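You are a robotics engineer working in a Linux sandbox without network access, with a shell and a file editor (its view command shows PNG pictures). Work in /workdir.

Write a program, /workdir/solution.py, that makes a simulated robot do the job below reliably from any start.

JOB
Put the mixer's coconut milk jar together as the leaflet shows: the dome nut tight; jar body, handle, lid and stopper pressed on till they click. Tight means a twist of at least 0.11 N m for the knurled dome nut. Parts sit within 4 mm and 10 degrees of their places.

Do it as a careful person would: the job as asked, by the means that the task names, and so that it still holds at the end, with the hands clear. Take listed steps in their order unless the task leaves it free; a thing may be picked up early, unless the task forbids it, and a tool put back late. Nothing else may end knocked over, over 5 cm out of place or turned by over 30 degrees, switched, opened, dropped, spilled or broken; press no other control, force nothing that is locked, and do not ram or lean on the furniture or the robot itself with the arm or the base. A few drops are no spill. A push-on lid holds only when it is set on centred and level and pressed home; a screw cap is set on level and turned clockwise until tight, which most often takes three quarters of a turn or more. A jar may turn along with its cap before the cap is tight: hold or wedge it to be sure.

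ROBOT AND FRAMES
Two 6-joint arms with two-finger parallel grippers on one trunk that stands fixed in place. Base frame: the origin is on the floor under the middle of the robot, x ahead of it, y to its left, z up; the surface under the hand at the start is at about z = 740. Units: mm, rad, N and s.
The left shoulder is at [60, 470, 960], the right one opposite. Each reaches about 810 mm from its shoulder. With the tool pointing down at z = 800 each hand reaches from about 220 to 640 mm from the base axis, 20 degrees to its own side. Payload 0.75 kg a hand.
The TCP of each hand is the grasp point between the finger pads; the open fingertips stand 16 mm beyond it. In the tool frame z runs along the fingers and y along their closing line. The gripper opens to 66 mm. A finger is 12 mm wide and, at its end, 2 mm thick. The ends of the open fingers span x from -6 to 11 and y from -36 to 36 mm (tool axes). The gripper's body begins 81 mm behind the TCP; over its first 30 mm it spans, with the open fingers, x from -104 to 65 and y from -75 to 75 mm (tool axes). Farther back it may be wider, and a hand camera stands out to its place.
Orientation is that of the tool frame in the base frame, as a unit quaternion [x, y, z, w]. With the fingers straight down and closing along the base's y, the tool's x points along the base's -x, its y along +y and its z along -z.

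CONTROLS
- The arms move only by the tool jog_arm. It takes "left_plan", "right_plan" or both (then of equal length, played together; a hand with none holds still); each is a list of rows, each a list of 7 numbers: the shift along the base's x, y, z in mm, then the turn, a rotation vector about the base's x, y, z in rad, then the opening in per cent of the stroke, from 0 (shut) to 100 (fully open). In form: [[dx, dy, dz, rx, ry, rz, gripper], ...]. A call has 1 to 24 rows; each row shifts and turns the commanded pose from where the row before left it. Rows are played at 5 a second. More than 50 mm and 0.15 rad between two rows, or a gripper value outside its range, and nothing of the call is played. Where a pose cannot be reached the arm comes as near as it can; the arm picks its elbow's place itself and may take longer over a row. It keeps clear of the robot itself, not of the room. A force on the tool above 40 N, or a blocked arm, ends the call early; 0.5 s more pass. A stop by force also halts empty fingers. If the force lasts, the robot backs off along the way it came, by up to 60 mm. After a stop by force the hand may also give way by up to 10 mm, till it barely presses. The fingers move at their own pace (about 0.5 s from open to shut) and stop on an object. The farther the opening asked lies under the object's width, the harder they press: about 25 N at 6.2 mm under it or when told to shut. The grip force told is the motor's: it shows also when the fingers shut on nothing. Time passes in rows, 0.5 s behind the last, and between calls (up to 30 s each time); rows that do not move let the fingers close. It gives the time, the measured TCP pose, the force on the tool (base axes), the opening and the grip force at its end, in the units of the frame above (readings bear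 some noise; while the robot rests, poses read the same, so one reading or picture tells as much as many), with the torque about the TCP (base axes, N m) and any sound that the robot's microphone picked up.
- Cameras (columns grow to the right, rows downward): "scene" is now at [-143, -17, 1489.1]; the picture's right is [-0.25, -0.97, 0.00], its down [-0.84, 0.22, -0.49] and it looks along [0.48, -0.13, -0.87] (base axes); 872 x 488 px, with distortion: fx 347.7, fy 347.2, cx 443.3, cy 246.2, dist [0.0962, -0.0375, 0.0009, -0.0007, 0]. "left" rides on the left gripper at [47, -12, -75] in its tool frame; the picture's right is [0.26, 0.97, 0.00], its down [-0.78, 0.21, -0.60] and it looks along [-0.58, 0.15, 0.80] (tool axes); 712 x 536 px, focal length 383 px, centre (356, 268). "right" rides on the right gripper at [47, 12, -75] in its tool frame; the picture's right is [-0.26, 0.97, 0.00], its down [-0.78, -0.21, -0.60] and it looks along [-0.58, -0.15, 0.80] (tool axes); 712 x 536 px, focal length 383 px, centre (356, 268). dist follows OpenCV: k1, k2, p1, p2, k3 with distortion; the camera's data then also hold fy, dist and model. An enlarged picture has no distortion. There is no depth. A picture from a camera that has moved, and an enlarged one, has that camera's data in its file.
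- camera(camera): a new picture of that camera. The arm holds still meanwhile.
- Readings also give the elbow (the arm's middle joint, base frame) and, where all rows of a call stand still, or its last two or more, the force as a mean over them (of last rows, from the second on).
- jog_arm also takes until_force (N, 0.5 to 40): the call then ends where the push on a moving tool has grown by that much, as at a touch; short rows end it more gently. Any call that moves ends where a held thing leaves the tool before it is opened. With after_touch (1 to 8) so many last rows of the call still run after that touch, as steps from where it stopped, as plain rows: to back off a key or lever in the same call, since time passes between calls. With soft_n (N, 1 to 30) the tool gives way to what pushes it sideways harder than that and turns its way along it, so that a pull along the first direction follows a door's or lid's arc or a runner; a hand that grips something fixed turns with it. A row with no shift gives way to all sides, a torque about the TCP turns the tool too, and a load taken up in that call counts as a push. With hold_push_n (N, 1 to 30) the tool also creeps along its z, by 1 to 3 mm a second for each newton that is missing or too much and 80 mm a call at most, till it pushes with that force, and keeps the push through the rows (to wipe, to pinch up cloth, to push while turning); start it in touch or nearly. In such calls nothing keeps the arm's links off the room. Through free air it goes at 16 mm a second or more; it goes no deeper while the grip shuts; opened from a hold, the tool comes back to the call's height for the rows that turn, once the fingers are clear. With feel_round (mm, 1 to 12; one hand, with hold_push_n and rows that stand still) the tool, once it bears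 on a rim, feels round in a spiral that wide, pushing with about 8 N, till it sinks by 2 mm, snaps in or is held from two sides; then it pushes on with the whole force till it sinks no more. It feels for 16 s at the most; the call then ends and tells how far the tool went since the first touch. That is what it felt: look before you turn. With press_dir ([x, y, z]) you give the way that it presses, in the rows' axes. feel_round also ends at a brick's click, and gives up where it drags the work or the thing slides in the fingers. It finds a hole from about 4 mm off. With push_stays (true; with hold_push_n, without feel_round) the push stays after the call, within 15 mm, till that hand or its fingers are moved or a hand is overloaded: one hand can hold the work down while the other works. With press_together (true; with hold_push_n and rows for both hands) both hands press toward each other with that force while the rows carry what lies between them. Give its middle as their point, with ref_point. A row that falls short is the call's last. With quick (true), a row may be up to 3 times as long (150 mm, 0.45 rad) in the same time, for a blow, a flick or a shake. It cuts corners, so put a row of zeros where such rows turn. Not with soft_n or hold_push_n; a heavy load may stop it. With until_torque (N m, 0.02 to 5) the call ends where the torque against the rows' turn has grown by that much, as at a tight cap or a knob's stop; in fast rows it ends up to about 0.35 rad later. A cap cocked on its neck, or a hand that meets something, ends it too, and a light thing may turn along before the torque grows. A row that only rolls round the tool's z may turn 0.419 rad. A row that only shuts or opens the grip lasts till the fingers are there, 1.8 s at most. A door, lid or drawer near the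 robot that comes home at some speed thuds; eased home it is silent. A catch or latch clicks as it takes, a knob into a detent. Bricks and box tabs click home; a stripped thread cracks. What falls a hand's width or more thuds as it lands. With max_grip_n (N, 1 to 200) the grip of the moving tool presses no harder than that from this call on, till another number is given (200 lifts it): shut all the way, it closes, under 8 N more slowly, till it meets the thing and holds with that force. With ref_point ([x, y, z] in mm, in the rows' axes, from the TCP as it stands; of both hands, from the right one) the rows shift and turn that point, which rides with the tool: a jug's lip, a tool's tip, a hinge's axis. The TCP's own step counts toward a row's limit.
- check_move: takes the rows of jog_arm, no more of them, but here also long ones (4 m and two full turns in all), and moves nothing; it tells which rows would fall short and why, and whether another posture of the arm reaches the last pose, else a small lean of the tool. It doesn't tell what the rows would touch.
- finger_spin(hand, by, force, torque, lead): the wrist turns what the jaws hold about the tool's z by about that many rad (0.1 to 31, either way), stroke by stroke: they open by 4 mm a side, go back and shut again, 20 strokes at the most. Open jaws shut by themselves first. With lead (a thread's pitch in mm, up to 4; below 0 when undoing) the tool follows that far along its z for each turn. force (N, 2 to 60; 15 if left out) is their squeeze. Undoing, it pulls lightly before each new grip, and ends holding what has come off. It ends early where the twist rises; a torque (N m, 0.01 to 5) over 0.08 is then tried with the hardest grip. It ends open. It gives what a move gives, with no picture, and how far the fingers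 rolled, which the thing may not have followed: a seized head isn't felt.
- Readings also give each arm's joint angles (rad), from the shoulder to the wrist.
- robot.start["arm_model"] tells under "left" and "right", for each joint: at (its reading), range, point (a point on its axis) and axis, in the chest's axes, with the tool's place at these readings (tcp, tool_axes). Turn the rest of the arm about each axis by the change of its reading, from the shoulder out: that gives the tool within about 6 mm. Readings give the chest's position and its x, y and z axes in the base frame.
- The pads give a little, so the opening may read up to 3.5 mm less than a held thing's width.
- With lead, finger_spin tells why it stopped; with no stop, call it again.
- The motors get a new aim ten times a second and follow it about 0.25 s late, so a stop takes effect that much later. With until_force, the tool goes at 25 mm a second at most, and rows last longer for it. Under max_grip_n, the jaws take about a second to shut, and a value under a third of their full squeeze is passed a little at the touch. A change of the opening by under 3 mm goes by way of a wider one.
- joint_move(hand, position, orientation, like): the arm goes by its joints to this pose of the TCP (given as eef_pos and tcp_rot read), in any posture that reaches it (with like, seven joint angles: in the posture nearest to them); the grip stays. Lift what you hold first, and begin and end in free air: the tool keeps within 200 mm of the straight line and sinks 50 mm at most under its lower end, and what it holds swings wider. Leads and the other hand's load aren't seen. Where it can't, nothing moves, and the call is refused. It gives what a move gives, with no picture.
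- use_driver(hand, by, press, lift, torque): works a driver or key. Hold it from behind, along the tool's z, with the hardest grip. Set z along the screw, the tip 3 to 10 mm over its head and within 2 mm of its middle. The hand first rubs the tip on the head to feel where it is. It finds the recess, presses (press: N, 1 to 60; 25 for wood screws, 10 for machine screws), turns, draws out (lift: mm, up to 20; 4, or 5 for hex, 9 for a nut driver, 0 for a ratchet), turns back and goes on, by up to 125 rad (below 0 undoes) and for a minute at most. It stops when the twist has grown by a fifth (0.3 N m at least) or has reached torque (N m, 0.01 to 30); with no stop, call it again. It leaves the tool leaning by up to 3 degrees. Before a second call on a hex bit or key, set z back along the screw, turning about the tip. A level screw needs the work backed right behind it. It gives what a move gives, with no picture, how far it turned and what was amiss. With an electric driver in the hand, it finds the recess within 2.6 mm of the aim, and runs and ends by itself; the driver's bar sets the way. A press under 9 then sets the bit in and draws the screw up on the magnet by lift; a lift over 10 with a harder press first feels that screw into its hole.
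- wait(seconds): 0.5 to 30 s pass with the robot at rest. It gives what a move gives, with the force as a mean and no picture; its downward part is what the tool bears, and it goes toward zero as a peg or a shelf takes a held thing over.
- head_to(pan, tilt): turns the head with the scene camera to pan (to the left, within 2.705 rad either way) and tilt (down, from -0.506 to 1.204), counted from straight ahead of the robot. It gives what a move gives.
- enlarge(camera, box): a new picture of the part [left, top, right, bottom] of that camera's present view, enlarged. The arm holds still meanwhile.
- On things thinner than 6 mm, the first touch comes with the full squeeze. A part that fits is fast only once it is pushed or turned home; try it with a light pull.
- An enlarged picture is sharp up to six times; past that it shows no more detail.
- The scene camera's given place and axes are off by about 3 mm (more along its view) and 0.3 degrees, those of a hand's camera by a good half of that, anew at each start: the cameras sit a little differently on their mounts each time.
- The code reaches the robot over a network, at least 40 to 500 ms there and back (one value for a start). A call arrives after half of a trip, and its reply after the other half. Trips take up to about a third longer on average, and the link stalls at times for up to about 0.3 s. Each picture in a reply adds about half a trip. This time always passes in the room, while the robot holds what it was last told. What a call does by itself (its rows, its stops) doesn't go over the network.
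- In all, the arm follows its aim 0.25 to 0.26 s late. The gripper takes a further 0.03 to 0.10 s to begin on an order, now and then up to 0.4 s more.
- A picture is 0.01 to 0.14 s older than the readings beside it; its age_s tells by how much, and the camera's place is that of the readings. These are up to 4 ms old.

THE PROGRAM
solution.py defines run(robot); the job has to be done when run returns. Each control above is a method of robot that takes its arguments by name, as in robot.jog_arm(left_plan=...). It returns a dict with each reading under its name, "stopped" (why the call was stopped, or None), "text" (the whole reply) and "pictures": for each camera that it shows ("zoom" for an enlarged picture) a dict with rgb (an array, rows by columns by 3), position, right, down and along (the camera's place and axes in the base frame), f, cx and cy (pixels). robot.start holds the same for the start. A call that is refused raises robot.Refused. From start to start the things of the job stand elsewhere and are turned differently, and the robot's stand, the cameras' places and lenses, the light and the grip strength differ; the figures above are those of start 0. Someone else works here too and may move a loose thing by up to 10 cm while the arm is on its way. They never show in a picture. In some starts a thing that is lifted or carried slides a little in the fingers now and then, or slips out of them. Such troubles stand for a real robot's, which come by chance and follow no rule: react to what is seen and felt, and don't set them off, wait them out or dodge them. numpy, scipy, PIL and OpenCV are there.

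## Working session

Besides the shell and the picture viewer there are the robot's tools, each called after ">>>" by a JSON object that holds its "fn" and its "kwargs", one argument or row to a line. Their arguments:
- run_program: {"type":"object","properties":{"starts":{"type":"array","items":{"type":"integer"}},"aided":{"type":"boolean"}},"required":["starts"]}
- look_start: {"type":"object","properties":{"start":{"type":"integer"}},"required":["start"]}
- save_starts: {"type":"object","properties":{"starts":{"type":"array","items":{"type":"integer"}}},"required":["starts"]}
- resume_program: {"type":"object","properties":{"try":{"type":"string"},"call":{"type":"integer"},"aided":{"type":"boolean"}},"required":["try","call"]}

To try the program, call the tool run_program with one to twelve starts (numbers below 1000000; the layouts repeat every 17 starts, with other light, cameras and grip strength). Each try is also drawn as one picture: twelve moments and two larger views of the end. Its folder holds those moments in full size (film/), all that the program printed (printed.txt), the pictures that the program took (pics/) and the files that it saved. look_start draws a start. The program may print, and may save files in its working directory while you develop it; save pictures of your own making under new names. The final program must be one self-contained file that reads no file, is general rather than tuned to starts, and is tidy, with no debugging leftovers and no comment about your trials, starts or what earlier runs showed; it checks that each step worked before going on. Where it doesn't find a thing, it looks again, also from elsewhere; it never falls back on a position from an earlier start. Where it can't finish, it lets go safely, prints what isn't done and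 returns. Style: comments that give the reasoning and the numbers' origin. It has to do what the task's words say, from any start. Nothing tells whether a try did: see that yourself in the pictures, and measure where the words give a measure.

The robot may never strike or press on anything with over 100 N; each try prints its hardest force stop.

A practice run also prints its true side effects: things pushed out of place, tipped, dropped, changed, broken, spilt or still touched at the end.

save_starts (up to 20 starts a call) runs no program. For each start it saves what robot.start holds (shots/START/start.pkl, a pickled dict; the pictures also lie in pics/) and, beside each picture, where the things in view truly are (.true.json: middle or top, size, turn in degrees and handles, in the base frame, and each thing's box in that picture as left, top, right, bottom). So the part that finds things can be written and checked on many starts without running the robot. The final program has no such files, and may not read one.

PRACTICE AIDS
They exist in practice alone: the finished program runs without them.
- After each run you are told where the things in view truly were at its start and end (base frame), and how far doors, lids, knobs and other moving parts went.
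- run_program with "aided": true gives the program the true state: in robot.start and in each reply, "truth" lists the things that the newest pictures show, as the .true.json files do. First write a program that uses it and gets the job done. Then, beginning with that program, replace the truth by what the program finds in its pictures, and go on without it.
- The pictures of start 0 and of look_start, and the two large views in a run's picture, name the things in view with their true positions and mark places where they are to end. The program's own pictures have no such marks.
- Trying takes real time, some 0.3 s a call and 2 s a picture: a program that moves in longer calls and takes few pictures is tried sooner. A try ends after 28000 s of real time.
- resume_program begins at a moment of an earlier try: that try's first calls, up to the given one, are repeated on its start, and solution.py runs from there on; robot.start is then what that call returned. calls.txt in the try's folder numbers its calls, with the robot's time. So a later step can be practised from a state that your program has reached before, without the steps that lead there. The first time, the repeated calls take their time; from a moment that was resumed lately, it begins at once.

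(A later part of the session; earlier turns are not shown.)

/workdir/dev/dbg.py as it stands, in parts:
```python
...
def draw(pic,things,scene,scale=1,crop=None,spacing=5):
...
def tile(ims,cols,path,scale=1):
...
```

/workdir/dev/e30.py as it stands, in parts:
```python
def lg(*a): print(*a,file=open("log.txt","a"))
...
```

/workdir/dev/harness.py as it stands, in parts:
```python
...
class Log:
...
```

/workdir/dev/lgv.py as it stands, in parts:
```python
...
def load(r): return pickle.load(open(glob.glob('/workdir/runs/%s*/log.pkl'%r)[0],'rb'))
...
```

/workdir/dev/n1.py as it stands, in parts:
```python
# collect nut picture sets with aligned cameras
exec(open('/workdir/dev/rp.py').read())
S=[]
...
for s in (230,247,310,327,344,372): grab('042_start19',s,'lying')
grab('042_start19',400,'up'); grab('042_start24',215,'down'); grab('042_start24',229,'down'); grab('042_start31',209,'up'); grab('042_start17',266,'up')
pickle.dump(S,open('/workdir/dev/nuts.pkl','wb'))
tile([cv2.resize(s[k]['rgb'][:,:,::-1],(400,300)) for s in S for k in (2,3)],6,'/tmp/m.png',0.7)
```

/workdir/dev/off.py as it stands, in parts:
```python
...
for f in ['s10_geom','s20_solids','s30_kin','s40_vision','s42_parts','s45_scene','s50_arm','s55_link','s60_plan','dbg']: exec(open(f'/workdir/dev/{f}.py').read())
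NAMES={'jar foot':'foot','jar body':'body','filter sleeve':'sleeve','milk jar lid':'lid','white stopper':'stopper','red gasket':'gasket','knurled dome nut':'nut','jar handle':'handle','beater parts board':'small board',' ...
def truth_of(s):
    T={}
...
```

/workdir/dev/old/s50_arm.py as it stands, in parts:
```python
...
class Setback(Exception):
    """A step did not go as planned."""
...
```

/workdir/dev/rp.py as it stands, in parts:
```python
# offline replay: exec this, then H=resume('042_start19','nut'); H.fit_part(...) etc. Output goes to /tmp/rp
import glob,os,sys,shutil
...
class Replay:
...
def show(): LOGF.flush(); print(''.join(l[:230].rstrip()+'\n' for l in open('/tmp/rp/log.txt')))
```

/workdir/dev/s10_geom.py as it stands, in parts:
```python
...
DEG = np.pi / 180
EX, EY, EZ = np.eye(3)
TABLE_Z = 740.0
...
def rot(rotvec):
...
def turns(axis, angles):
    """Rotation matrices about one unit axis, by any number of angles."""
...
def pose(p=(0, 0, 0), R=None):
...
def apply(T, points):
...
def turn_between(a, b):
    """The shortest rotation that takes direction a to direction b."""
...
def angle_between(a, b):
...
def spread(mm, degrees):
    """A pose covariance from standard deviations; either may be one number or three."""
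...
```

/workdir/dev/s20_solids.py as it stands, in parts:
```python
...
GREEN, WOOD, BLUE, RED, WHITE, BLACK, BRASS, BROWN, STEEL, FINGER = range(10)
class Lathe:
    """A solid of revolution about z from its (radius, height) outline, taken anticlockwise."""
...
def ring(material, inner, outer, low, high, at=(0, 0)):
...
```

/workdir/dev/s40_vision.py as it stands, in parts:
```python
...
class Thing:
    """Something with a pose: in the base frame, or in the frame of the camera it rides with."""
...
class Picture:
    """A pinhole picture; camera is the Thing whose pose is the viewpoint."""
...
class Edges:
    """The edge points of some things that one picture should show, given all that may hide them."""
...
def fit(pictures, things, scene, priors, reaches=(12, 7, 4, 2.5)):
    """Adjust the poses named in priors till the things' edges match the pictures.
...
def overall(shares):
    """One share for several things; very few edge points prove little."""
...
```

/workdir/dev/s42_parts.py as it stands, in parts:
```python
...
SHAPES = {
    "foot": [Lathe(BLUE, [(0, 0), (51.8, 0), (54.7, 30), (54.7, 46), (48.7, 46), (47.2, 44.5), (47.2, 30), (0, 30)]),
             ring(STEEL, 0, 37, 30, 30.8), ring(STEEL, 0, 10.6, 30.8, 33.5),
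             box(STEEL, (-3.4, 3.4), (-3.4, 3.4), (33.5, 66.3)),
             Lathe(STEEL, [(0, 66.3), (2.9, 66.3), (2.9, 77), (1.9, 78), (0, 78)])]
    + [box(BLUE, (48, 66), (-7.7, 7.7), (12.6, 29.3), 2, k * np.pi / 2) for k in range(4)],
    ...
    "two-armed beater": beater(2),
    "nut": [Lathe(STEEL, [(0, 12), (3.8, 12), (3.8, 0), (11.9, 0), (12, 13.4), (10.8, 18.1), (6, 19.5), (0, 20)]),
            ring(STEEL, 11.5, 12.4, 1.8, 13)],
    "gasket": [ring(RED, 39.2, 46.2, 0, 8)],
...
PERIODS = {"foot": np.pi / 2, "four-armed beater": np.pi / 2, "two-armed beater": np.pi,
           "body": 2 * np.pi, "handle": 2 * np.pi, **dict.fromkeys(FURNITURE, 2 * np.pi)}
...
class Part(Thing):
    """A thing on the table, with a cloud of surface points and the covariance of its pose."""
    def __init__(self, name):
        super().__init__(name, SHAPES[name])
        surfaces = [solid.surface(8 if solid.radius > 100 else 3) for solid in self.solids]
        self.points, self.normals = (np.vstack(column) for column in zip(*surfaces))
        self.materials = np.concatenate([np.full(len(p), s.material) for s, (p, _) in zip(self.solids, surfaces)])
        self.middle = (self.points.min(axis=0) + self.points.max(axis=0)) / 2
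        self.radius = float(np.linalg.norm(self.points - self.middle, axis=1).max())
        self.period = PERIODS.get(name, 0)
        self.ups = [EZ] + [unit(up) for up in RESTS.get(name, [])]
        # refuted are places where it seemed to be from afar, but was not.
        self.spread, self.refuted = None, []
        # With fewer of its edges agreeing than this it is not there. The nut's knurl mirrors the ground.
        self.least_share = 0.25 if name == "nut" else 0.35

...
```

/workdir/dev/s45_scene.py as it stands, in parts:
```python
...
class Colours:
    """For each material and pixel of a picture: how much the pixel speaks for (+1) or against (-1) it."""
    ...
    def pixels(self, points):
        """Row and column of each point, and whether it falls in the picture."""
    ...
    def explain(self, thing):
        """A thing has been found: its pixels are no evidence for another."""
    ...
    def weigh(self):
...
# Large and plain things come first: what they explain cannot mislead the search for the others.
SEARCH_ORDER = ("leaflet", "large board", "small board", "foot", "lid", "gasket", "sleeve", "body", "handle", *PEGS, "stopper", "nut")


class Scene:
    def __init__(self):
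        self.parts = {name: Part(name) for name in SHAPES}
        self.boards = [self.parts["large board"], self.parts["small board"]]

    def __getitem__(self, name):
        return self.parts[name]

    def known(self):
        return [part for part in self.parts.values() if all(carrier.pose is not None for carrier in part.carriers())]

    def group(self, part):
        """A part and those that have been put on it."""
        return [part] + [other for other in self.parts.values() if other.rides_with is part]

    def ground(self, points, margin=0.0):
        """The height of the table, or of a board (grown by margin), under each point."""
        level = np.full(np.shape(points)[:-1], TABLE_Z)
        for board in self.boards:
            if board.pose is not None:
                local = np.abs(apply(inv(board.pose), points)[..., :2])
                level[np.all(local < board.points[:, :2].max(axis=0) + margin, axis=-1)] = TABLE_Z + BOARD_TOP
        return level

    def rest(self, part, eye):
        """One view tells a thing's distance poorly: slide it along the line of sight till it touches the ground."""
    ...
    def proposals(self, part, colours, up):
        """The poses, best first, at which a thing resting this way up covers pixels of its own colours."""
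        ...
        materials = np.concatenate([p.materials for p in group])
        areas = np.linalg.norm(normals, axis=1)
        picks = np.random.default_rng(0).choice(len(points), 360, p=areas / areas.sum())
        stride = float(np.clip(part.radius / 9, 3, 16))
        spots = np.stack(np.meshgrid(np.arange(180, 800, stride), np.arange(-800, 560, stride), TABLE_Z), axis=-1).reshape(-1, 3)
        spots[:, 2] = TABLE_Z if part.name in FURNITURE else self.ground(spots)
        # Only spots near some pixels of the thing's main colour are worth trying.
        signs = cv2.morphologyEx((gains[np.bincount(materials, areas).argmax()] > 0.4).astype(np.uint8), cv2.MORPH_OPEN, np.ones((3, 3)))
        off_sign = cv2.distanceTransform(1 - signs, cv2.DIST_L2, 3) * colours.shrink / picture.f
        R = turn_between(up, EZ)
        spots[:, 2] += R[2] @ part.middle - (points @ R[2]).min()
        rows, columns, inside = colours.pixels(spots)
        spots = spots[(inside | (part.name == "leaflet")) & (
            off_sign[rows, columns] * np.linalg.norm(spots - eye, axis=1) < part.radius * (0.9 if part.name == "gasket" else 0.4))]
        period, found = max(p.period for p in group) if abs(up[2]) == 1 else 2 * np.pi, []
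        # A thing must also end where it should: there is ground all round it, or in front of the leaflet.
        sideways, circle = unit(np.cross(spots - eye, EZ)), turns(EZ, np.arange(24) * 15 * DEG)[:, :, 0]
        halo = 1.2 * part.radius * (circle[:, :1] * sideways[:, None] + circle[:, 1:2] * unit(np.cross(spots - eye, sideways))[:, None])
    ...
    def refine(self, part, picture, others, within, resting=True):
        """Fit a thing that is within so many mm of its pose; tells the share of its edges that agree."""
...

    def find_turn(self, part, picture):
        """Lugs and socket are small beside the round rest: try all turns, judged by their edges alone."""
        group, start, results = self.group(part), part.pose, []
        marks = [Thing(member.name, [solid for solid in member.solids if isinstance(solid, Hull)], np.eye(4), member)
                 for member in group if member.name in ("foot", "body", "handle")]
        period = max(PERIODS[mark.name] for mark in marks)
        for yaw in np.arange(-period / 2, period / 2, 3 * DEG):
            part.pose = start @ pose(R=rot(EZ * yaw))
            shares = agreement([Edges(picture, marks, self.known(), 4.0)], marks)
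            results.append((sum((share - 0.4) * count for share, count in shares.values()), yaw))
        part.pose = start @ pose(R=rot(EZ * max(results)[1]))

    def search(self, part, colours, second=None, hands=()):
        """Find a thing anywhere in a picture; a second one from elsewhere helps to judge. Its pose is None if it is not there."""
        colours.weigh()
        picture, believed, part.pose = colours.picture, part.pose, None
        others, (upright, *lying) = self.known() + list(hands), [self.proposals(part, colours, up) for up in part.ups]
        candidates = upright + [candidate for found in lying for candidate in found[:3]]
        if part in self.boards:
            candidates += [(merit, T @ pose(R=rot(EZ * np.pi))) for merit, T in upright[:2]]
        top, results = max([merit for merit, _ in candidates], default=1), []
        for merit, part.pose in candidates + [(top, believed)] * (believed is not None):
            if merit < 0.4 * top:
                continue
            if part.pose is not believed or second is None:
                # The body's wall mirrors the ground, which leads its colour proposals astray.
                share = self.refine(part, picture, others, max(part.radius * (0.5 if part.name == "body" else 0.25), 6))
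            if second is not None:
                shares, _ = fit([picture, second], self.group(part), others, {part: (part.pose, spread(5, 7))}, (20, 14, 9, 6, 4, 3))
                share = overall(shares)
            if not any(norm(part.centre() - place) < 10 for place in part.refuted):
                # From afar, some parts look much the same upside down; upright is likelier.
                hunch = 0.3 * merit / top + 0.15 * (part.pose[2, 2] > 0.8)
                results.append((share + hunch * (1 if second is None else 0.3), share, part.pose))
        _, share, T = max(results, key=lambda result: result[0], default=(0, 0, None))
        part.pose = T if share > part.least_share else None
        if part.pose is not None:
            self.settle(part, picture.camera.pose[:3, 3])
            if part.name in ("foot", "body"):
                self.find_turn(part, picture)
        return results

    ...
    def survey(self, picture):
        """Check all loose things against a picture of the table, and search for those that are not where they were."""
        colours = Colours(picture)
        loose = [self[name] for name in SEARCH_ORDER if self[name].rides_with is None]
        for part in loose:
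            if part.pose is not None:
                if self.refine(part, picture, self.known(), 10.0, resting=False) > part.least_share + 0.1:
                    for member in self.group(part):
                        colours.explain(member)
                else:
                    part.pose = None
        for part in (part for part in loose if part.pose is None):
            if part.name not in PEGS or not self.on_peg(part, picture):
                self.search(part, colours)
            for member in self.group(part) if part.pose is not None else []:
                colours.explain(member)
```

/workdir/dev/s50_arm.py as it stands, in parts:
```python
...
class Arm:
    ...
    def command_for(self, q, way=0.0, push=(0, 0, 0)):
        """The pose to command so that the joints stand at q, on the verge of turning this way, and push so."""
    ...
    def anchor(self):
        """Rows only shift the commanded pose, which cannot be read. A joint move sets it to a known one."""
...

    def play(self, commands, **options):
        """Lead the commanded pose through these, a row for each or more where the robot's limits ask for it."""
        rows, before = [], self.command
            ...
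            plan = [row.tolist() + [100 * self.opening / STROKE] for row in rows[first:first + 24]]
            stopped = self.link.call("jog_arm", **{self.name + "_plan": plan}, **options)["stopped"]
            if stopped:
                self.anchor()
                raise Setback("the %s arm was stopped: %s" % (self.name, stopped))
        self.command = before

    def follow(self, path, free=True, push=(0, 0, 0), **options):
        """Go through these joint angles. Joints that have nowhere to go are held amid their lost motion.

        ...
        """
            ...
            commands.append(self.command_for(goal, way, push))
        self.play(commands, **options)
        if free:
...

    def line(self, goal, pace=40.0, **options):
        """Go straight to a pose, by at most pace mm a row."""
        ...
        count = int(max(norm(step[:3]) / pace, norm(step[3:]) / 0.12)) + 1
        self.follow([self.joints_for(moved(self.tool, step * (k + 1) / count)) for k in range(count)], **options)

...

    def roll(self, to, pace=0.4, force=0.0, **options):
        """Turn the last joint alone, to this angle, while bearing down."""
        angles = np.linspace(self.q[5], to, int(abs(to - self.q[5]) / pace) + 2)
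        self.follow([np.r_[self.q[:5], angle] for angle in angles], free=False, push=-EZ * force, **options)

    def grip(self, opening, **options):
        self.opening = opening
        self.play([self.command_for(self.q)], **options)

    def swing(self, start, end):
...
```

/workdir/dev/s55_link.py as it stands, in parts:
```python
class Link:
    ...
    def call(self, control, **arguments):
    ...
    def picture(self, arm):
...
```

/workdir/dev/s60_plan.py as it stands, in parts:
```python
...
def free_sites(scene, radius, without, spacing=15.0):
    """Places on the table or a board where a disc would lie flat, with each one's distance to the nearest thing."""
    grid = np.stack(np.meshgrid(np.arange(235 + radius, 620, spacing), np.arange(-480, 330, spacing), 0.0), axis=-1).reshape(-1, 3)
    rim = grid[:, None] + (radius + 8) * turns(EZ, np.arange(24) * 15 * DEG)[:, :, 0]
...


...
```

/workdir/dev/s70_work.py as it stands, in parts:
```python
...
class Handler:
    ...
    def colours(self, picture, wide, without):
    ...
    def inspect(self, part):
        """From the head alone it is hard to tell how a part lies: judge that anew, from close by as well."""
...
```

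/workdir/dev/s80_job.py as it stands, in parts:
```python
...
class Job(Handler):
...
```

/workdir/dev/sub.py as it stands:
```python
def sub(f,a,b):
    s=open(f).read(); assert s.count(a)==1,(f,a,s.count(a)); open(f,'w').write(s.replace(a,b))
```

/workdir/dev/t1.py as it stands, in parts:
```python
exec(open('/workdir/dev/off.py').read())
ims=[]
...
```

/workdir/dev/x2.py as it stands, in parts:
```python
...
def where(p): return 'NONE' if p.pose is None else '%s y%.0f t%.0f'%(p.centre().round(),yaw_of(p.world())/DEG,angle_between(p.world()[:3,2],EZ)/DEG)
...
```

View /tmp/m.png

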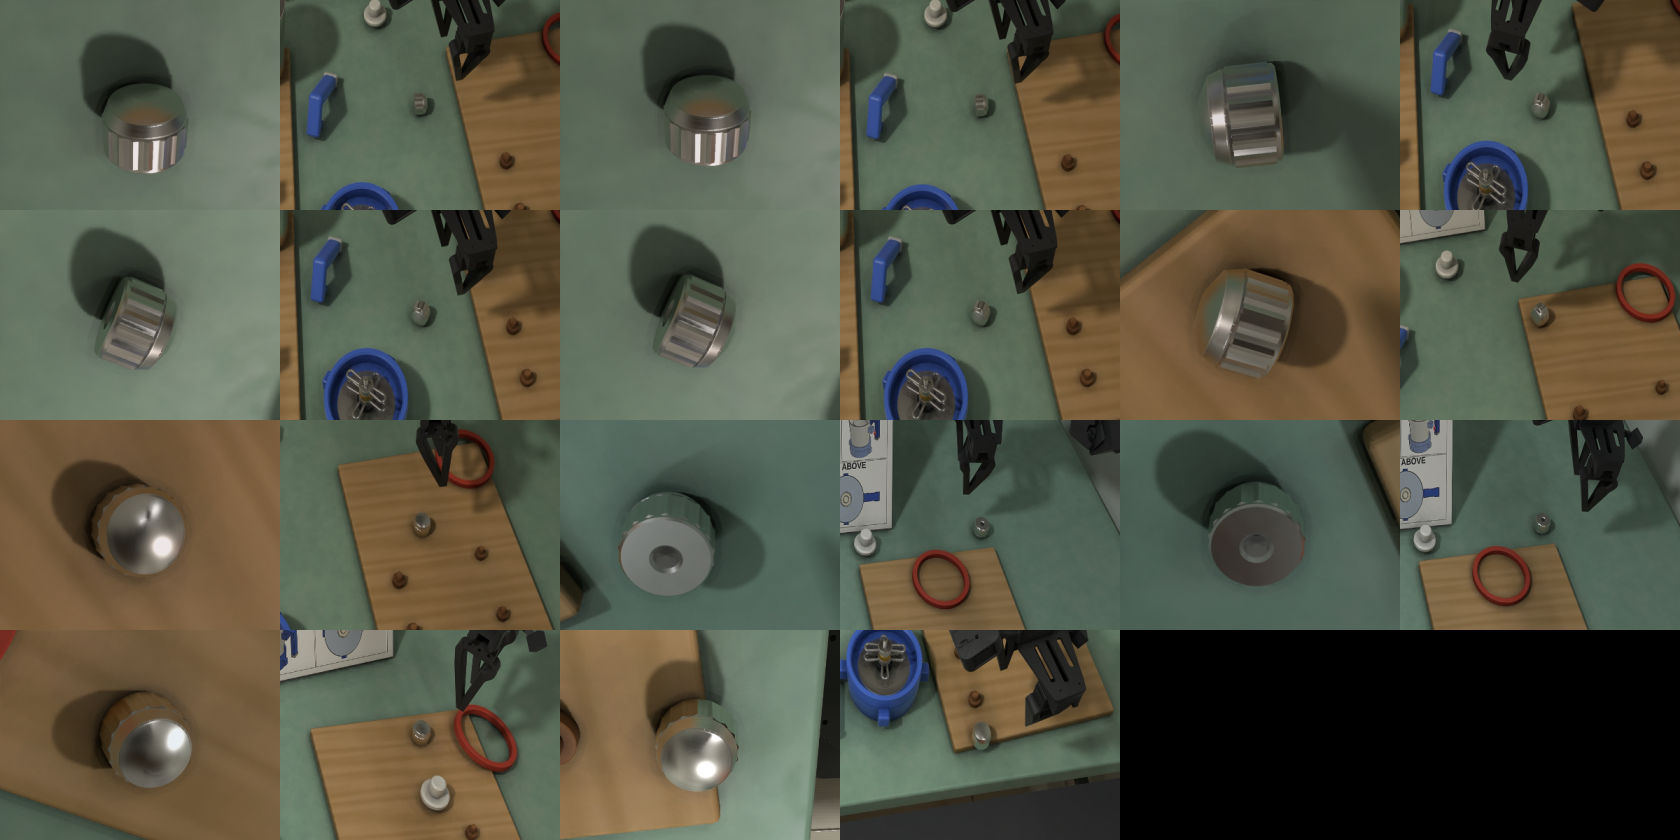

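```bash
cd /workdir/dev; cat > n2.py <<'E'
exec(open('/workdir/dev/off.py').read())
S=pickle.load(open('nuts.pkl','rb'))
OLD=[Lathe(STEEL, [(0, 12), (3.5, 12), (3.5, 0), (11.6, 0), (12.3, 1.5), (12.3, 14), (11, 18), (6, 19.6), (0, 20)])]
NEW=SHAPES['nut']
N2=[Lathe(STEEL, [(0, 12), (3.9, 12), (3.9, 0), (11.9, 0), (11.9,1.7),(12.4, 1.8), (12.4, 13), (11.9,13.1), (10.7, 18), (6, 19.5), (0, 20)])]
G=[1.0]; o=Edges.strength
def st(s,p,b): return o(s,p,b)*G[0]
Edges.strength=st
def pic(d): return Picture(d,Thing('c',[],d['pose']))
# axis directions (dome) for the lying ones, found by eye from the fits below
ims=[]
for name,M,g in (('old',OLD,1),('n2',N2,1),('n2',N2,2),('n2',N2,3)):
  SHAPES['nut']=M; G[0]=g; print(name,g)
  for label,w,n,f,t,poses in S:
    if label=='lying' and t['centre'][0] in(470,408) and S.index((label,w,n,f,t,poses)) in (1,4) if False else False: continue
    near,far=pic(n),pic(f); sc=Scene(); nut=sc['nut']
    for b in ('small board','large board'): sc[b].pose=poses[b]
    C=Colours(near,pic(w))
    for b in sc.boards: C.explain(b)
    C.weigh(); c0=apply(sc.proposals(nut,C,EZ)[0][1],nut.middle)
    res=[]
    for up,yaw in [(EZ,0),(-EZ,0)]+[(EX,y) for y in range(0,360,30)]:
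        R=rot(EZ*yaw*DEG)@turn_between(up,EZ); nut.pose=pose(c0-R@nut.middle,R); sc.rest(nut,near.camera.pose[:3,3])
        sc.refine(nut,near,sc.boards,6)
        sh,_=fit([near,far],[nut],sc.boards,{nut:(nut.pose,spread(5,7))},(20,14,9,6,4,3)); res.append((overall(sh),nut.pose))
    res.sort(key=lambda r:-r[0]); b=res[0][1]
    other=[r for r in res if angle_between(r[1][:3,2],b[:3,2])>40*DEG][0]
    print('  ',label,'best %.2f'%res[0][0],b[:3,2].round(1),(apply(b,nut.middle)-t['centre']).round(),'other %.2f'%other[0],other[1][:3,2].round(1))
    if g==2: nut.pose=b; ims.append(draw(near,[nut],[nut]))
tile(ims,4,'/tmp/m.png',0.55)
E
rm -f /tmp/m.png; OMP_NUM_THREADS=1 python3 n2.py
```

```text
old 1
   lying best 0.45 [-0.1 -1.  -0. ] [ 5. -2.  0.] other 0.36 [ 0.1  1.  -0. ]
   lying best 0.44 [-0.1 -1.  -0. ] [ 4. -2.  0.] other 0.36 [ 0.1  1.  -0. ]
   lying best 0.30 [-0.9  0.5  0.1] [ 5. -0. -1.] other 0.23 [ 0.9 -0.5 -0.1]
   lying best 0.30 [-0.9  0.5  0.1] [ 4. -3. -1.] other 0.27 [ 0.9 -0.5 -0.1]
   lying best 0.32 [ 0.9 -0.5 -0.1] [ 6. -4. -2.] other 0.31 [-0.9  0.5  0.1]
   lying best 0.40 [-0.6  0.8  0. ] [ 3. -2.  0.] other 0.37 [ 0.6 -0.8 -0. ]
   up best 0.65 [-0.  0.  1.] [ 3. -2. -1.] other 0.44 [-0.   0.1 -1. ]
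   down best 0.35 [0. 0. 1.] [ 2. -1.  2.] other 0.26 [0.6 0.8 0.1]
   down best 0.54 [ 0.1  0.  -1. ] [ 2. -1.  0.] other 0.44 [-0.  0.  1.]
   up best 0.68 [-0.  0.  1.] [ 5. -2. -1.] other 0.52 [-0.  -0.1 -1. ]
   up best 0.65 [-0.  0.  1.] [-2.  3. -1.] other 0.49 [ 0.1 -0.  -1. ]
n2 1
   lying best 0.30 [-0.1 -1.   0.1] [ 5. -2.  2.] other 0.26 [0. 0. 1.]
   lying best 0.31 [-0.1 -1.   0.1] [ 5. -2.  2.] other 0.25 [ 0.1  1.  -0. ]
   lying best 0.27 [-0.9  0.5  0.1] [ 5. -1. -2.] other 0.23 [ 0.9 -0.5 -0.1]
   lying best 0.31 [-0.9  0.5  0.1] [ 4. -3. -1.] other 0.23 [ 0.9 -0.5 -0. ]
   lying best 0.30 [-0.9  0.5  0.1] [ 4. -4. -0.] other 0.22 [-0.5 -0.9 -0. ]
   lying best 0.34 [-0.5  0.8 -0.1] [ 4. -3.  0.] other 0.30 [ 0.6 -0.8  0. ]
   up best 0.54 [ 0. -0.  1.] [ 3. -3.  3.] other 0.49 [-0.   0.1 -1. ]
   down best 0.50 [-0. -0. -1.] [ 2. -0. -1.] other 0.36 [-0. -0.  1.]
   down best 0.51 [ 0.1 -0.  -1. ] [ 2. -2.  1.] other 0.44 [-0.1  0.   1. ]
   up best 0.61 [-0. -0.  1.] [ 4. -3.  1.] other 0.46 [ 0.   0.1 -1. ]
   up best 0.53 [-0. -0.  1.] [-2.  1.  2.] other 0.43 [ 0.   0.1 -1. ]
n2 2
   lying best 0.50 [-0.1 -1.   0.1] [ 5. -2.  2.] other 0.46 [0.1 0.2 1. ]
   lying best 0.52 [-0.1 -1.   0.1] [ 5. -2.  2.] other 0.43 [ 0.1  1.  -0. ]
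   lying best 0.47 [-0.9  0.5  0. ] [ 5. -2.  0.] other 0.37 [ 0.8 -0.5 -0.1]
   lying best 0.49 [-0.9  0.5  0.1] [ 4. -3.  1.] other 0.43 [-0.5 -0.9 -0. ]
   lying best 0.47 [-0.9  0.5  0.1] [ 5. -4.  1.] other 0.46 [-0.5 -0.9 -0. ]
   lying best 0.48 [-0.6  0.8 -0.1] [ 4. -3.  0.] other 0.40 [ 0.6 -0.8  0. ]
   up best 0.73 [ 0. -0.  1.] [ 3. -3.  3.] other 0.68 [-0.   0.1 -1. ]
   down best 0.70 [-0. -0. -1.] [ 2. -0. -1.] other 0.53 [-0. -0.  1.]
   down best 0.64 [ 0.1 -0.  -1. ] [ 2. -2.  0.] other 0.55 [-0.1  0.   1. ]
   up best 0.77 [-0. -0.  1.] [ 4. -3.  2.] other 0.59 [ 0.   0.1 -1. ]
   up best 0.70 [ 0. -0.  1.] [-2.  1.  2.] other 0.59 [ 0.   0.1 -1. ]
n2 3
   lying best 0.58 [-0.1 -1.   0.1] [ 5. -2.  2.] other 0.55 [0.1 0.2 1. ]
   lying best 0.59 [-0.1 -1.   0.1] [ 5. -2.  2.] other 0.50 [-0.  -0.2 -1. ]
   lying best 0.50 [-0.9  0.5 -0.1] [ 6. -2.  0.] other 0.45 [ 0.8 -0.5 -0.1]
   lying best 0.54 [-0.5 -0.9 -0. ] [ 5. -6. -0.] other 0.53 [-0.9  0.5  0.1]
   lying best 0.54 [-0.5 -0.9 -0. ] [ 6. -6. -1.] other 0.52 [-0.9  0.5  0.1]
   lying best 0.53 [-0.6  0.8 -0.1] [ 5. -3.  1.] other 0.44 [ 0.6 -0.8  0. ]
   up best 0.80 [ 0. -0.  1.] [ 3. -3.  3.] other 0.75 [-0.   0.1 -1. ]
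   down best 0.72 [-0. -0. -1.] [ 2. -0. -1.] other 0.55 [-0. -0.  1.]
   down best 0.65 [ 0. -0. -1.] [ 2. -2.  0.] other 0.59 [-0.  0.  1.]
   up best 0.83 [-0. -0.  1.] [ 4. -3.  1.] other 0.65 [ 0.   0.1 -1. ]
   up best 0.74 [ 0. -0.  1.] [-2.  1.  2.] other 0.64 [ 0.   0.1 -1. ]
```

View /tmp/m.png

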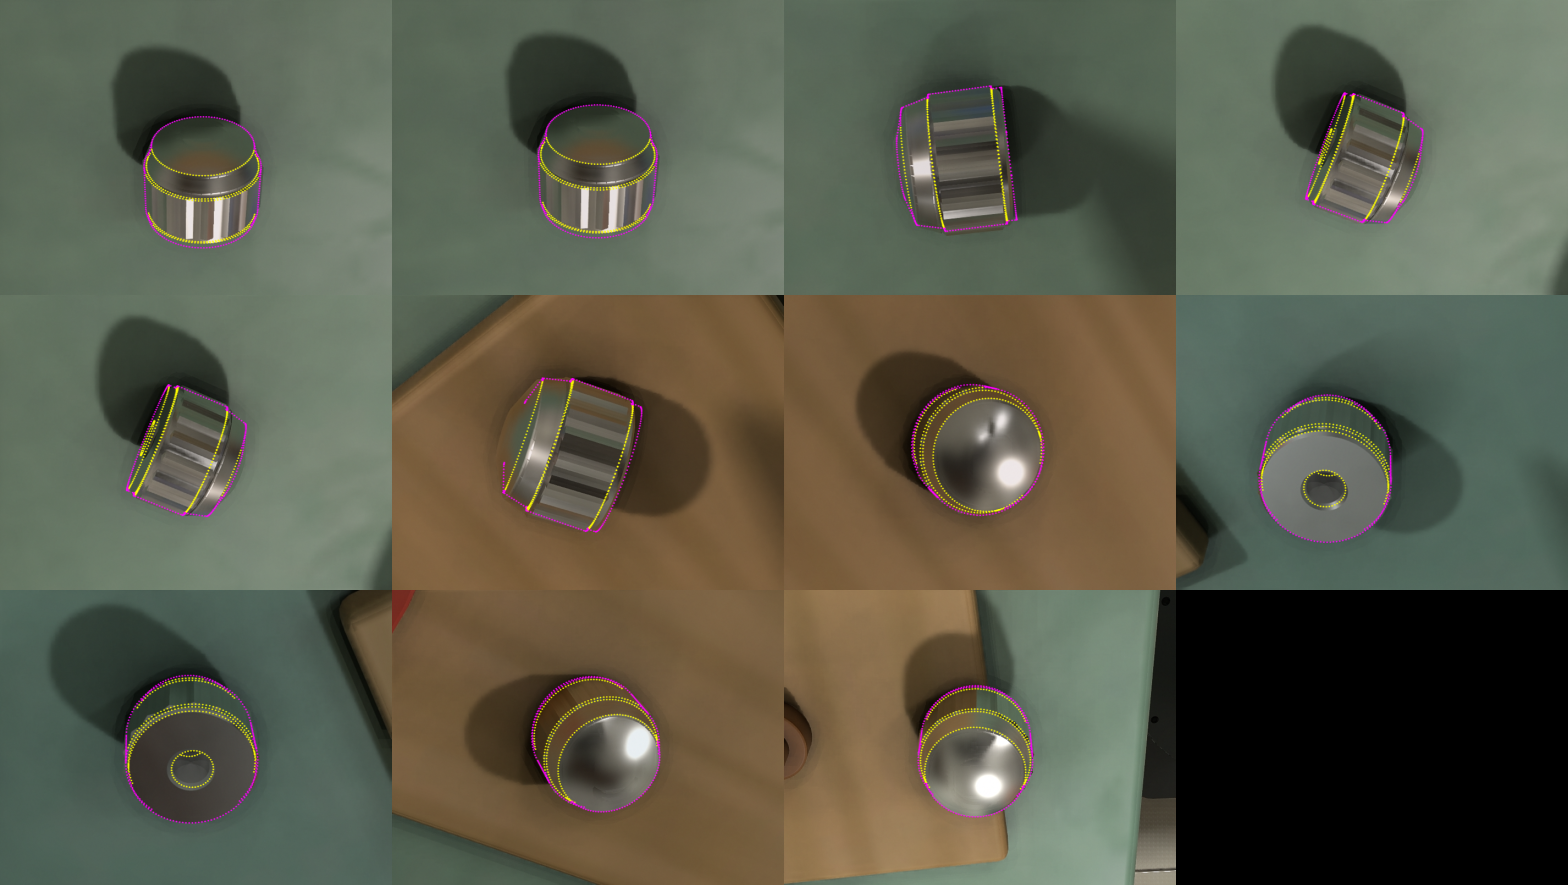

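```bash
cd /workdir/dev; cat > n3.py <<'E'
exec(open('/workdir/dev/off.py').read())
S=pickle.load(open('nuts.pkl','rb'))
def model(p):
    hole,r0,z1,rk,z2,r2,r3,z3,top=p
    return [Lathe(STEEL, [(0, 12), (hole, 12), (hole, 0), (r0, 0), (r0+.01,z1),(rk, z1+.01), (rk, z2), (r2,z2+.01), (r3, z3), (6, top-0.3*(top-z3)), (0, top)])]
p=np.array([3.9,11.9,1.7,12.4,13,11.9,10.7,18,20.]); SHAPES['nut']=model(p)
def pic(d): return Picture(d,Thing('c',[],d['pose']))
AX=[(-.1,-1,0)]*2+[(-.9,.5,0)]*3+[(-.6,.8,0),EZ,-EZ,-EZ,EZ,EZ]; D=[]
for (label,w,n,f,t,poses),ax in zip(S,AX):
    near,far=pic(n),pic(f); sc=Scene(); nut=sc['nut']
    for b in ('small board','large board'): sc[b].pose=poses[b]
    C=Colours(near,pic(w))
    for b in sc.boards: C.explain(b)
    C.weigh(); c0=apply(sc.proposals(nut,C,EZ)[0][1],nut.middle)
    R=turn_between(EZ,ax); nut.pose=pose(c0-R@nut.middle,R); sc.rest(nut,near.camera.pose[:3,3]); sc.refine(nut,near,sc.boards,6)
    fit([near,far],[nut],sc.boards,{nut:(nut.pose,spread(5,7))},(20,14,9,6,4,3)); D.append((near,far,nut,sc.boards,nut.pose))
def score(p):
    M=model(p); o=[]
    for near,far,nut,B,T in D:
        nut.solids=M; nut.pose=T; sh,_=fit([near,far],[nut],B,{nut:(T,spread(2,4))},(6,4,3)); o.append(overall(sh))
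    return np.mean(o),np.round(o,2)
best=score(p); print(best)
for step in (0.5,0.25,0.15):
    for k in range(len(p)):
        for sg in (1,-1):
            while True:
                q=p.copy(); q[k]+=sg*step; s=score(q)
                if s[0]>best[0]+0.001 and q[3]>max(q[1],q[5])+0.2: p,best=q,s
                else: break
    print(p,best)
E
OMP_NUM_THREADS=1 timeout 550 python3 n3.py
```

```text
(np.float64(0.4135997555407194), array([0.31, 0.3 , 0.29, 0.31, 0.29, 0.35, 0.54, 0.49, 0.52, 0.61, 0.53]))
[ 3.9 11.9  1.7 12.4 13.5 11.9 10.7 18.  20. ] (np.float64(0.4151003834626605), array([0.32, 0.32, 0.3 , 0.31, 0.31, 0.32, 0.5 , 0.5 , 0.54, 0.61, 0.53]))
[ 3.9  11.9   1.45 12.4  13.75 12.15 10.95 18.   20.  ] (np.float64(0.4396293864917651), array([0.35, 0.34, 0.26, 0.34, 0.36, 0.37, 0.53, 0.54, 0.52, 0.65, 0.58]))
[ 3.9  11.75  1.45 12.4  13.75 12.15 10.95 18.   20.  ] (np.float64(0.44091994992251266), array([0.34, 0.34, 0.25, 0.34, 0.36, 0.37, 0.52, 0.54, 0.54, 0.67, 0.59]))
```

```bash
cd /workdir/dev; python3 - <<'E'
exec(open('/workdir/dev/sub.py').read())
sub('s42_parts.py','''    "nut": [Lathe(STEEL, [(0, 12), (3.8, 12), (3.8, 0), (11.9, 0), (12, 13.4), (10.8, 18.1), (6, 19.5), (0, 20)]),
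            ring(STEEL, 11.5, 12.4, 1.8, 13)],''',
'''    "nut": [Lathe(STEEL, [(0, 12), (3.9, 12), (3.9, 0), (11.8, 0), (11.8, 1.5), (12.4, 1.5), (12.4, 13.7), (12.1, 13.7),
                          (11, 18), (6, 19.4), (0, 20)])],''')
sub('s42_parts.py','0.25 if name == "nut"','0.2 if name == "nut"')
f='s45_scene.py'
sub(f,'''SEARCH_ORDER = (''','''SEARCH_ORDER = (''')
sub(f,'''

class Scene:
    def __init__(self):
        self.parts = {name: Part(name) for name in SHAPES}
        self.boards = [self.parts["large board"], self.parts["small board"]]
''','''# The front and the top of the robot's own deck, as check_move tells them.
DECK_X, DECK_Z = 168.0, 862.0


class Scene:
    def __init__(self):
        self.parts = {name: Part(name) for name in SHAPES}
        self.boards = [self.parts["large board"], self.parts["small board"]]
        # The x of the table's near edge.
        self.edge = None
''')
sub(f,'''        """The height of the table, or of a board (grown by margin), under each point."""
        level = np.full(np.shape(points)[:-1], TABLE_Z)
''','''        """The height of the table, of the deck or of a board (grown by margin) under each point."""
        level = np.where(points[..., 0] < DECK_X, DECK_Z, TABLE_Z)
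''')
sub(f,'''        off_sign = cv2.distanceTransform(1 - signs, cv2.DIST_L2, 3) * colours.shrink / picture.f
''','''        off_sign = np.minimum(cv2.distanceTransform(1 - signs, cv2.DIST_L2, 3), 1e4) * colours.shrink / picture.f
''')
sub(f,'''        marks = [Thing(member.name, [solid for solid in member.solids if isinstance(solid, Hull)], np.eye(4), member)
                 for member in group if member.name in ("foot", "body", "handle")]
        period = max(PERIODS[mark.name] for mark in marks)
''','''        marked = [member for member in group if member.name in ("foot", "body", "handle")]
        marks, rounds = ([Thing(member.name, [solid for solid in member.solids if isinstance(solid, kind)], np.eye(4), member)
                          for member in marked] for kind in (Hull, Lathe))
        hiding = rounds + list(hands) + [other for other in self.known() if other not in marked]
        period = max(member.period for member in marked)
''')
sub(f,'Edges(picture, marks, self.known(), 4.0)','Edges(picture, marks, hiding, 4.0) for picture in pictures')
sub(f,'def find_turn(self, part, picture):','def find_turn(self, part, pictures, hands):')
sub(f,'self.find_turn(part, picture)','self.find_turn(part, [picture] + [second] * (second is not None), hands)')
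sub(f,'''        if part in self.boards:
            candidates += [(merit, T @ pose(R=rot(EZ * np.pi))) for merit, T in upright[:2]]
''','''        # The colours hardly tell which way round a board lies, or a nut on its side.
        if part in self.boards:
            candidates += [(merit, T @ pose(R=rot(EZ * np.pi))) for merit, T in upright[:2]]
        if part.name == "nut" and second is not None:
            candidates += [(merit, pose(apply(T, part.middle) - R @ part.middle, R))
                           for merit, T in lying[0][:1] for R in turns(EZ, np.arange(1, 12) * 30 * DEG) @ T[:3, :3]]
''')
sub(f,'''                results.append((share + hunch * (1 if second is None else 0.3), share, part.pose))''',
'''                results.append((share + hunch * (1 if second is None else 0.1), share, part.pose))''')
sub(f,'''        colours = Colours(picture)
        loose =''','''        colours, line = Colours(picture), np.array([(x, 0, TABLE_Z) for x in range(230, 400, 2)])
        # The table's front face is green, too, and makes it seem 12 mm nearer.
        self.edge = line[colours.table[colours.pixels(line)[:2]].argmax(), 0] + 12
        loose =''')
sub('s60_plan.py','np.arange(235 + radius, 620, spacing)','np.arange(scene.edge + radius + 20, 620, spacing)')
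sub('s50_arm.py','''            stopped = self.link.call("jog_arm", **{self.name + "_plan": plan}, **options)["stopped"]
            if stopped:
                self.anchor()
                raise Setback("the %s arm was stopped: %s" % (self.name, stopped))
''','''            reply = self.link.call("jog_arm", **{self.name + "_plan": plan})
            if reply["stopped"] or "out of reach" in reply["text"]:
                self.anchor()
                raise Setback("the %s arm was stopped: %s" % (self.name, reply["stopped"] or "out of reach"))
''')
sub('s50_arm.py','def play(self, commands, **options):','def play(self, commands):')
sub('s50_arm.py','def follow(self, path, free=True, push=(0, 0, 0), **options):','def follow(self, path, free=True, push=(0, 0, 0)):')
sub('s50_arm.py','self.play(commands, **options)','self.play(commands)')
sub('s50_arm.py','def line(self, goal, pace=40.0, **options):','def line(self, goal, pace=40.0, free=True):')
sub('s50_arm.py','for k in range(count)], **options)','for k in range(count)], free)')
sub('s50_arm.py','''    def roll(self, to, pace=0.4, force=0.0, **options):
        """Turn the last joint alone, to this angle, while bearing down."""
        angles = np.linspace(self.q[5], to, int(abs(to - self.q[5]) / pace) + 2)
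        self.follow([np.r_[self.q[:5], angle] for angle in angles], free=False, push=-EZ * force, **options)

    def grip(self, opening, **options):
        self.opening = opening
        self.play([self.command_for(self.q)], **options)
''','''    def roll(self, *stations, force=0.0):
        """Turn the last joint alone through these angles, while bearing down; tells the twist against it at the end."""
        stations = (self.q[5], *stations)
        angles = [angle for a, b in zip(stations, stations[1:]) for angle in np.linspace(a, b, int(abs(b - a) / 0.4) + 2)]
        # Over rows that stand still the reading is a mean.
        self.follow([np.r_[self.q[:5], angle] for angle in angles + angles[-1:] * 3], free=False, push=-EZ * force)
        return -self.torque @ self.tool[:3, 2]

    def grip(self, opening):
        self.opening = opening
        self.play([self.command_for(self.q)])
''')
E
cat > r2.py <<'E'
exec(open('/workdir/dev/rp.py').read())
for run in ('042_start20','042_start31','042_start17','042_start18','042_start19','042_start24'):
    R=Replay(run); RB=Log(R); RB.count=lambda: R.i
    H=HH[0]=Job(RB); H.survey(); lg('edge',H.scene.edge)
    try: H.inspect(H.foot)
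    except Exception as e: lg(repr(e))
show()
E
OMP_NUM_THREADS=1 timeout 570 python3 r2.py | cut -c1-200
```

```text
SURVEY L1 #12 foot [ 425. -128.  779.] y90 t0; bush [ 409. -261.  763.] y-95 t0; four-a [ 398. -391.  763.] y-96 t0; spacer [ 474. -266.  763.] y-95 t0; two-ar [ 478. -398.  763.] y-96 t0; nut [ 549. 
edge 290.0
  L2 #14 r 3.1mm 4.8d | foot 0.81/247 0.5mm 1.5d
 INSPECT L3 #17 3s foot [ 425. -128.  779.] y91 t0 -> [ 425. -128.  779.] y1 t0 ['0.75 t0', '0.75 t0', '0.75 t0']  TRUE r foot [423, -125, 779] y1.0 t0
SURVEY L4 #12 foot [ 471. -183.  779.] y80 t0; bush [ 293. -342.  763.] y-90 t0; four-a [ 293. -473.  763.] y-90 t0; spacer [ 357. -342.  763.] y-90 t0; two-ar [ 374. -473.  763.] y-90 t0; nut [ 507. 
edge 242.0
  L5 #14 r 5.3mm 3.7d | foot 0.90/243 0.3mm 0.1d
 INSPECT L6 #17 4s foot [ 471. -182.  779.] y80 t0 -> [ 471. -182.  779.] y80 t0 ['0.78 t0', '0.78 t0', '0.77 t0']  TRUE r foot [465, -181, 779] y-10.0 t0
SURVEY L7 #12 foot [450. -67. 779.] y-14 t0; bush [ 322. -245.  764.] y-86 t0; four-a [ 331. -374.  763.] y-86 t0; spacer [ 386. -240.  763.] y-86 t0; two-ar [ 411. -368.  763.] y-86 t0; nut [ 276. -2
edge 242.0
  L8 #14 r 8.4mm 3.2d | foot 0.87/242 1.6mm 0.9d
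 INSPECT L9 #17 4s foot [452. -68. 779.] y-13 t0 -> [451. -68. 779.] y-13 t0 ['0.74 t0', '0.74 t0', '0.58 t1']  TRUE r foot [456, -72, 779] y-103.0 t0
SURVEY L10 #12 foot [477. -47. 779.] y90 t0; bush [ 338. -239.  764.] y-90 t0; four-a [ 338. -369.  763.] y-90 t0; spacer [ 402. -238.  763.] y-90 t0; two-ar [ 418. -369.  763.] y-90 t0; nut [581. -80
edge 242.0
  L11 #14 r 2.9mm 4.1d | foot 0.87/246 0.9mm 0.7d
 INSPECT L12 #17 4s foot [478. -47. 779.] y89 t0 -> [478. -47. 779.] y89 t0 ['0.78 t0', '0.78 t0', '0.60 t1']  TRUE r foot [476, -47, 779] y-91.0 t0
SURVEY L13 #12 foot [364. -83. 779.] y74 t0; bush [ 312. -268.  763.] y-88 t0; four-a [ 317. -399.  763.] y-88 t0; spacer [ 377. -265.  763.] y-88 t0; two-ar [ 397. -396.  763.] y-88 t0; nut [ 476. -1
edge 244.0
  L14 #14 r 3.1mm 6.6d | foot 0.76/243 1.3mm 0.2d
 INSPECT L15 #17 3s foot [365. -82. 779.] y75 t0 -> [365. -83. 779.] y74 t0 ['0.68 t0', '0.68 t0', '0.54 t0']  TRUE r foot [361, -80, 779] y-106.0 t0
SURVEY L16 #12 foot [ 473. -151.  779.] y12 t0; bush [ 290. -287.  763.] y-90 t0; four-a [ 290. -418.  763.] y-90 t0; spacer [ 355. -287.  763.] y-90 t0; two-ar [ 371. -418.  763.] y-90 t0; nut [ 581.
edge 242.0
  L17 #14 r 3.2mm 3.0d | foot 0.81/240 0.9mm 0.1d
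 INSPECT L18 #17 4s foot [ 473. -152.  779.] y12 t0 -> [ 472. -151.  779.] y11 t0 ['0.75 t1', '0.75 t1', '0.60 t1']  TRUE r foot [469, -154, 779] y-78.0 t0
```

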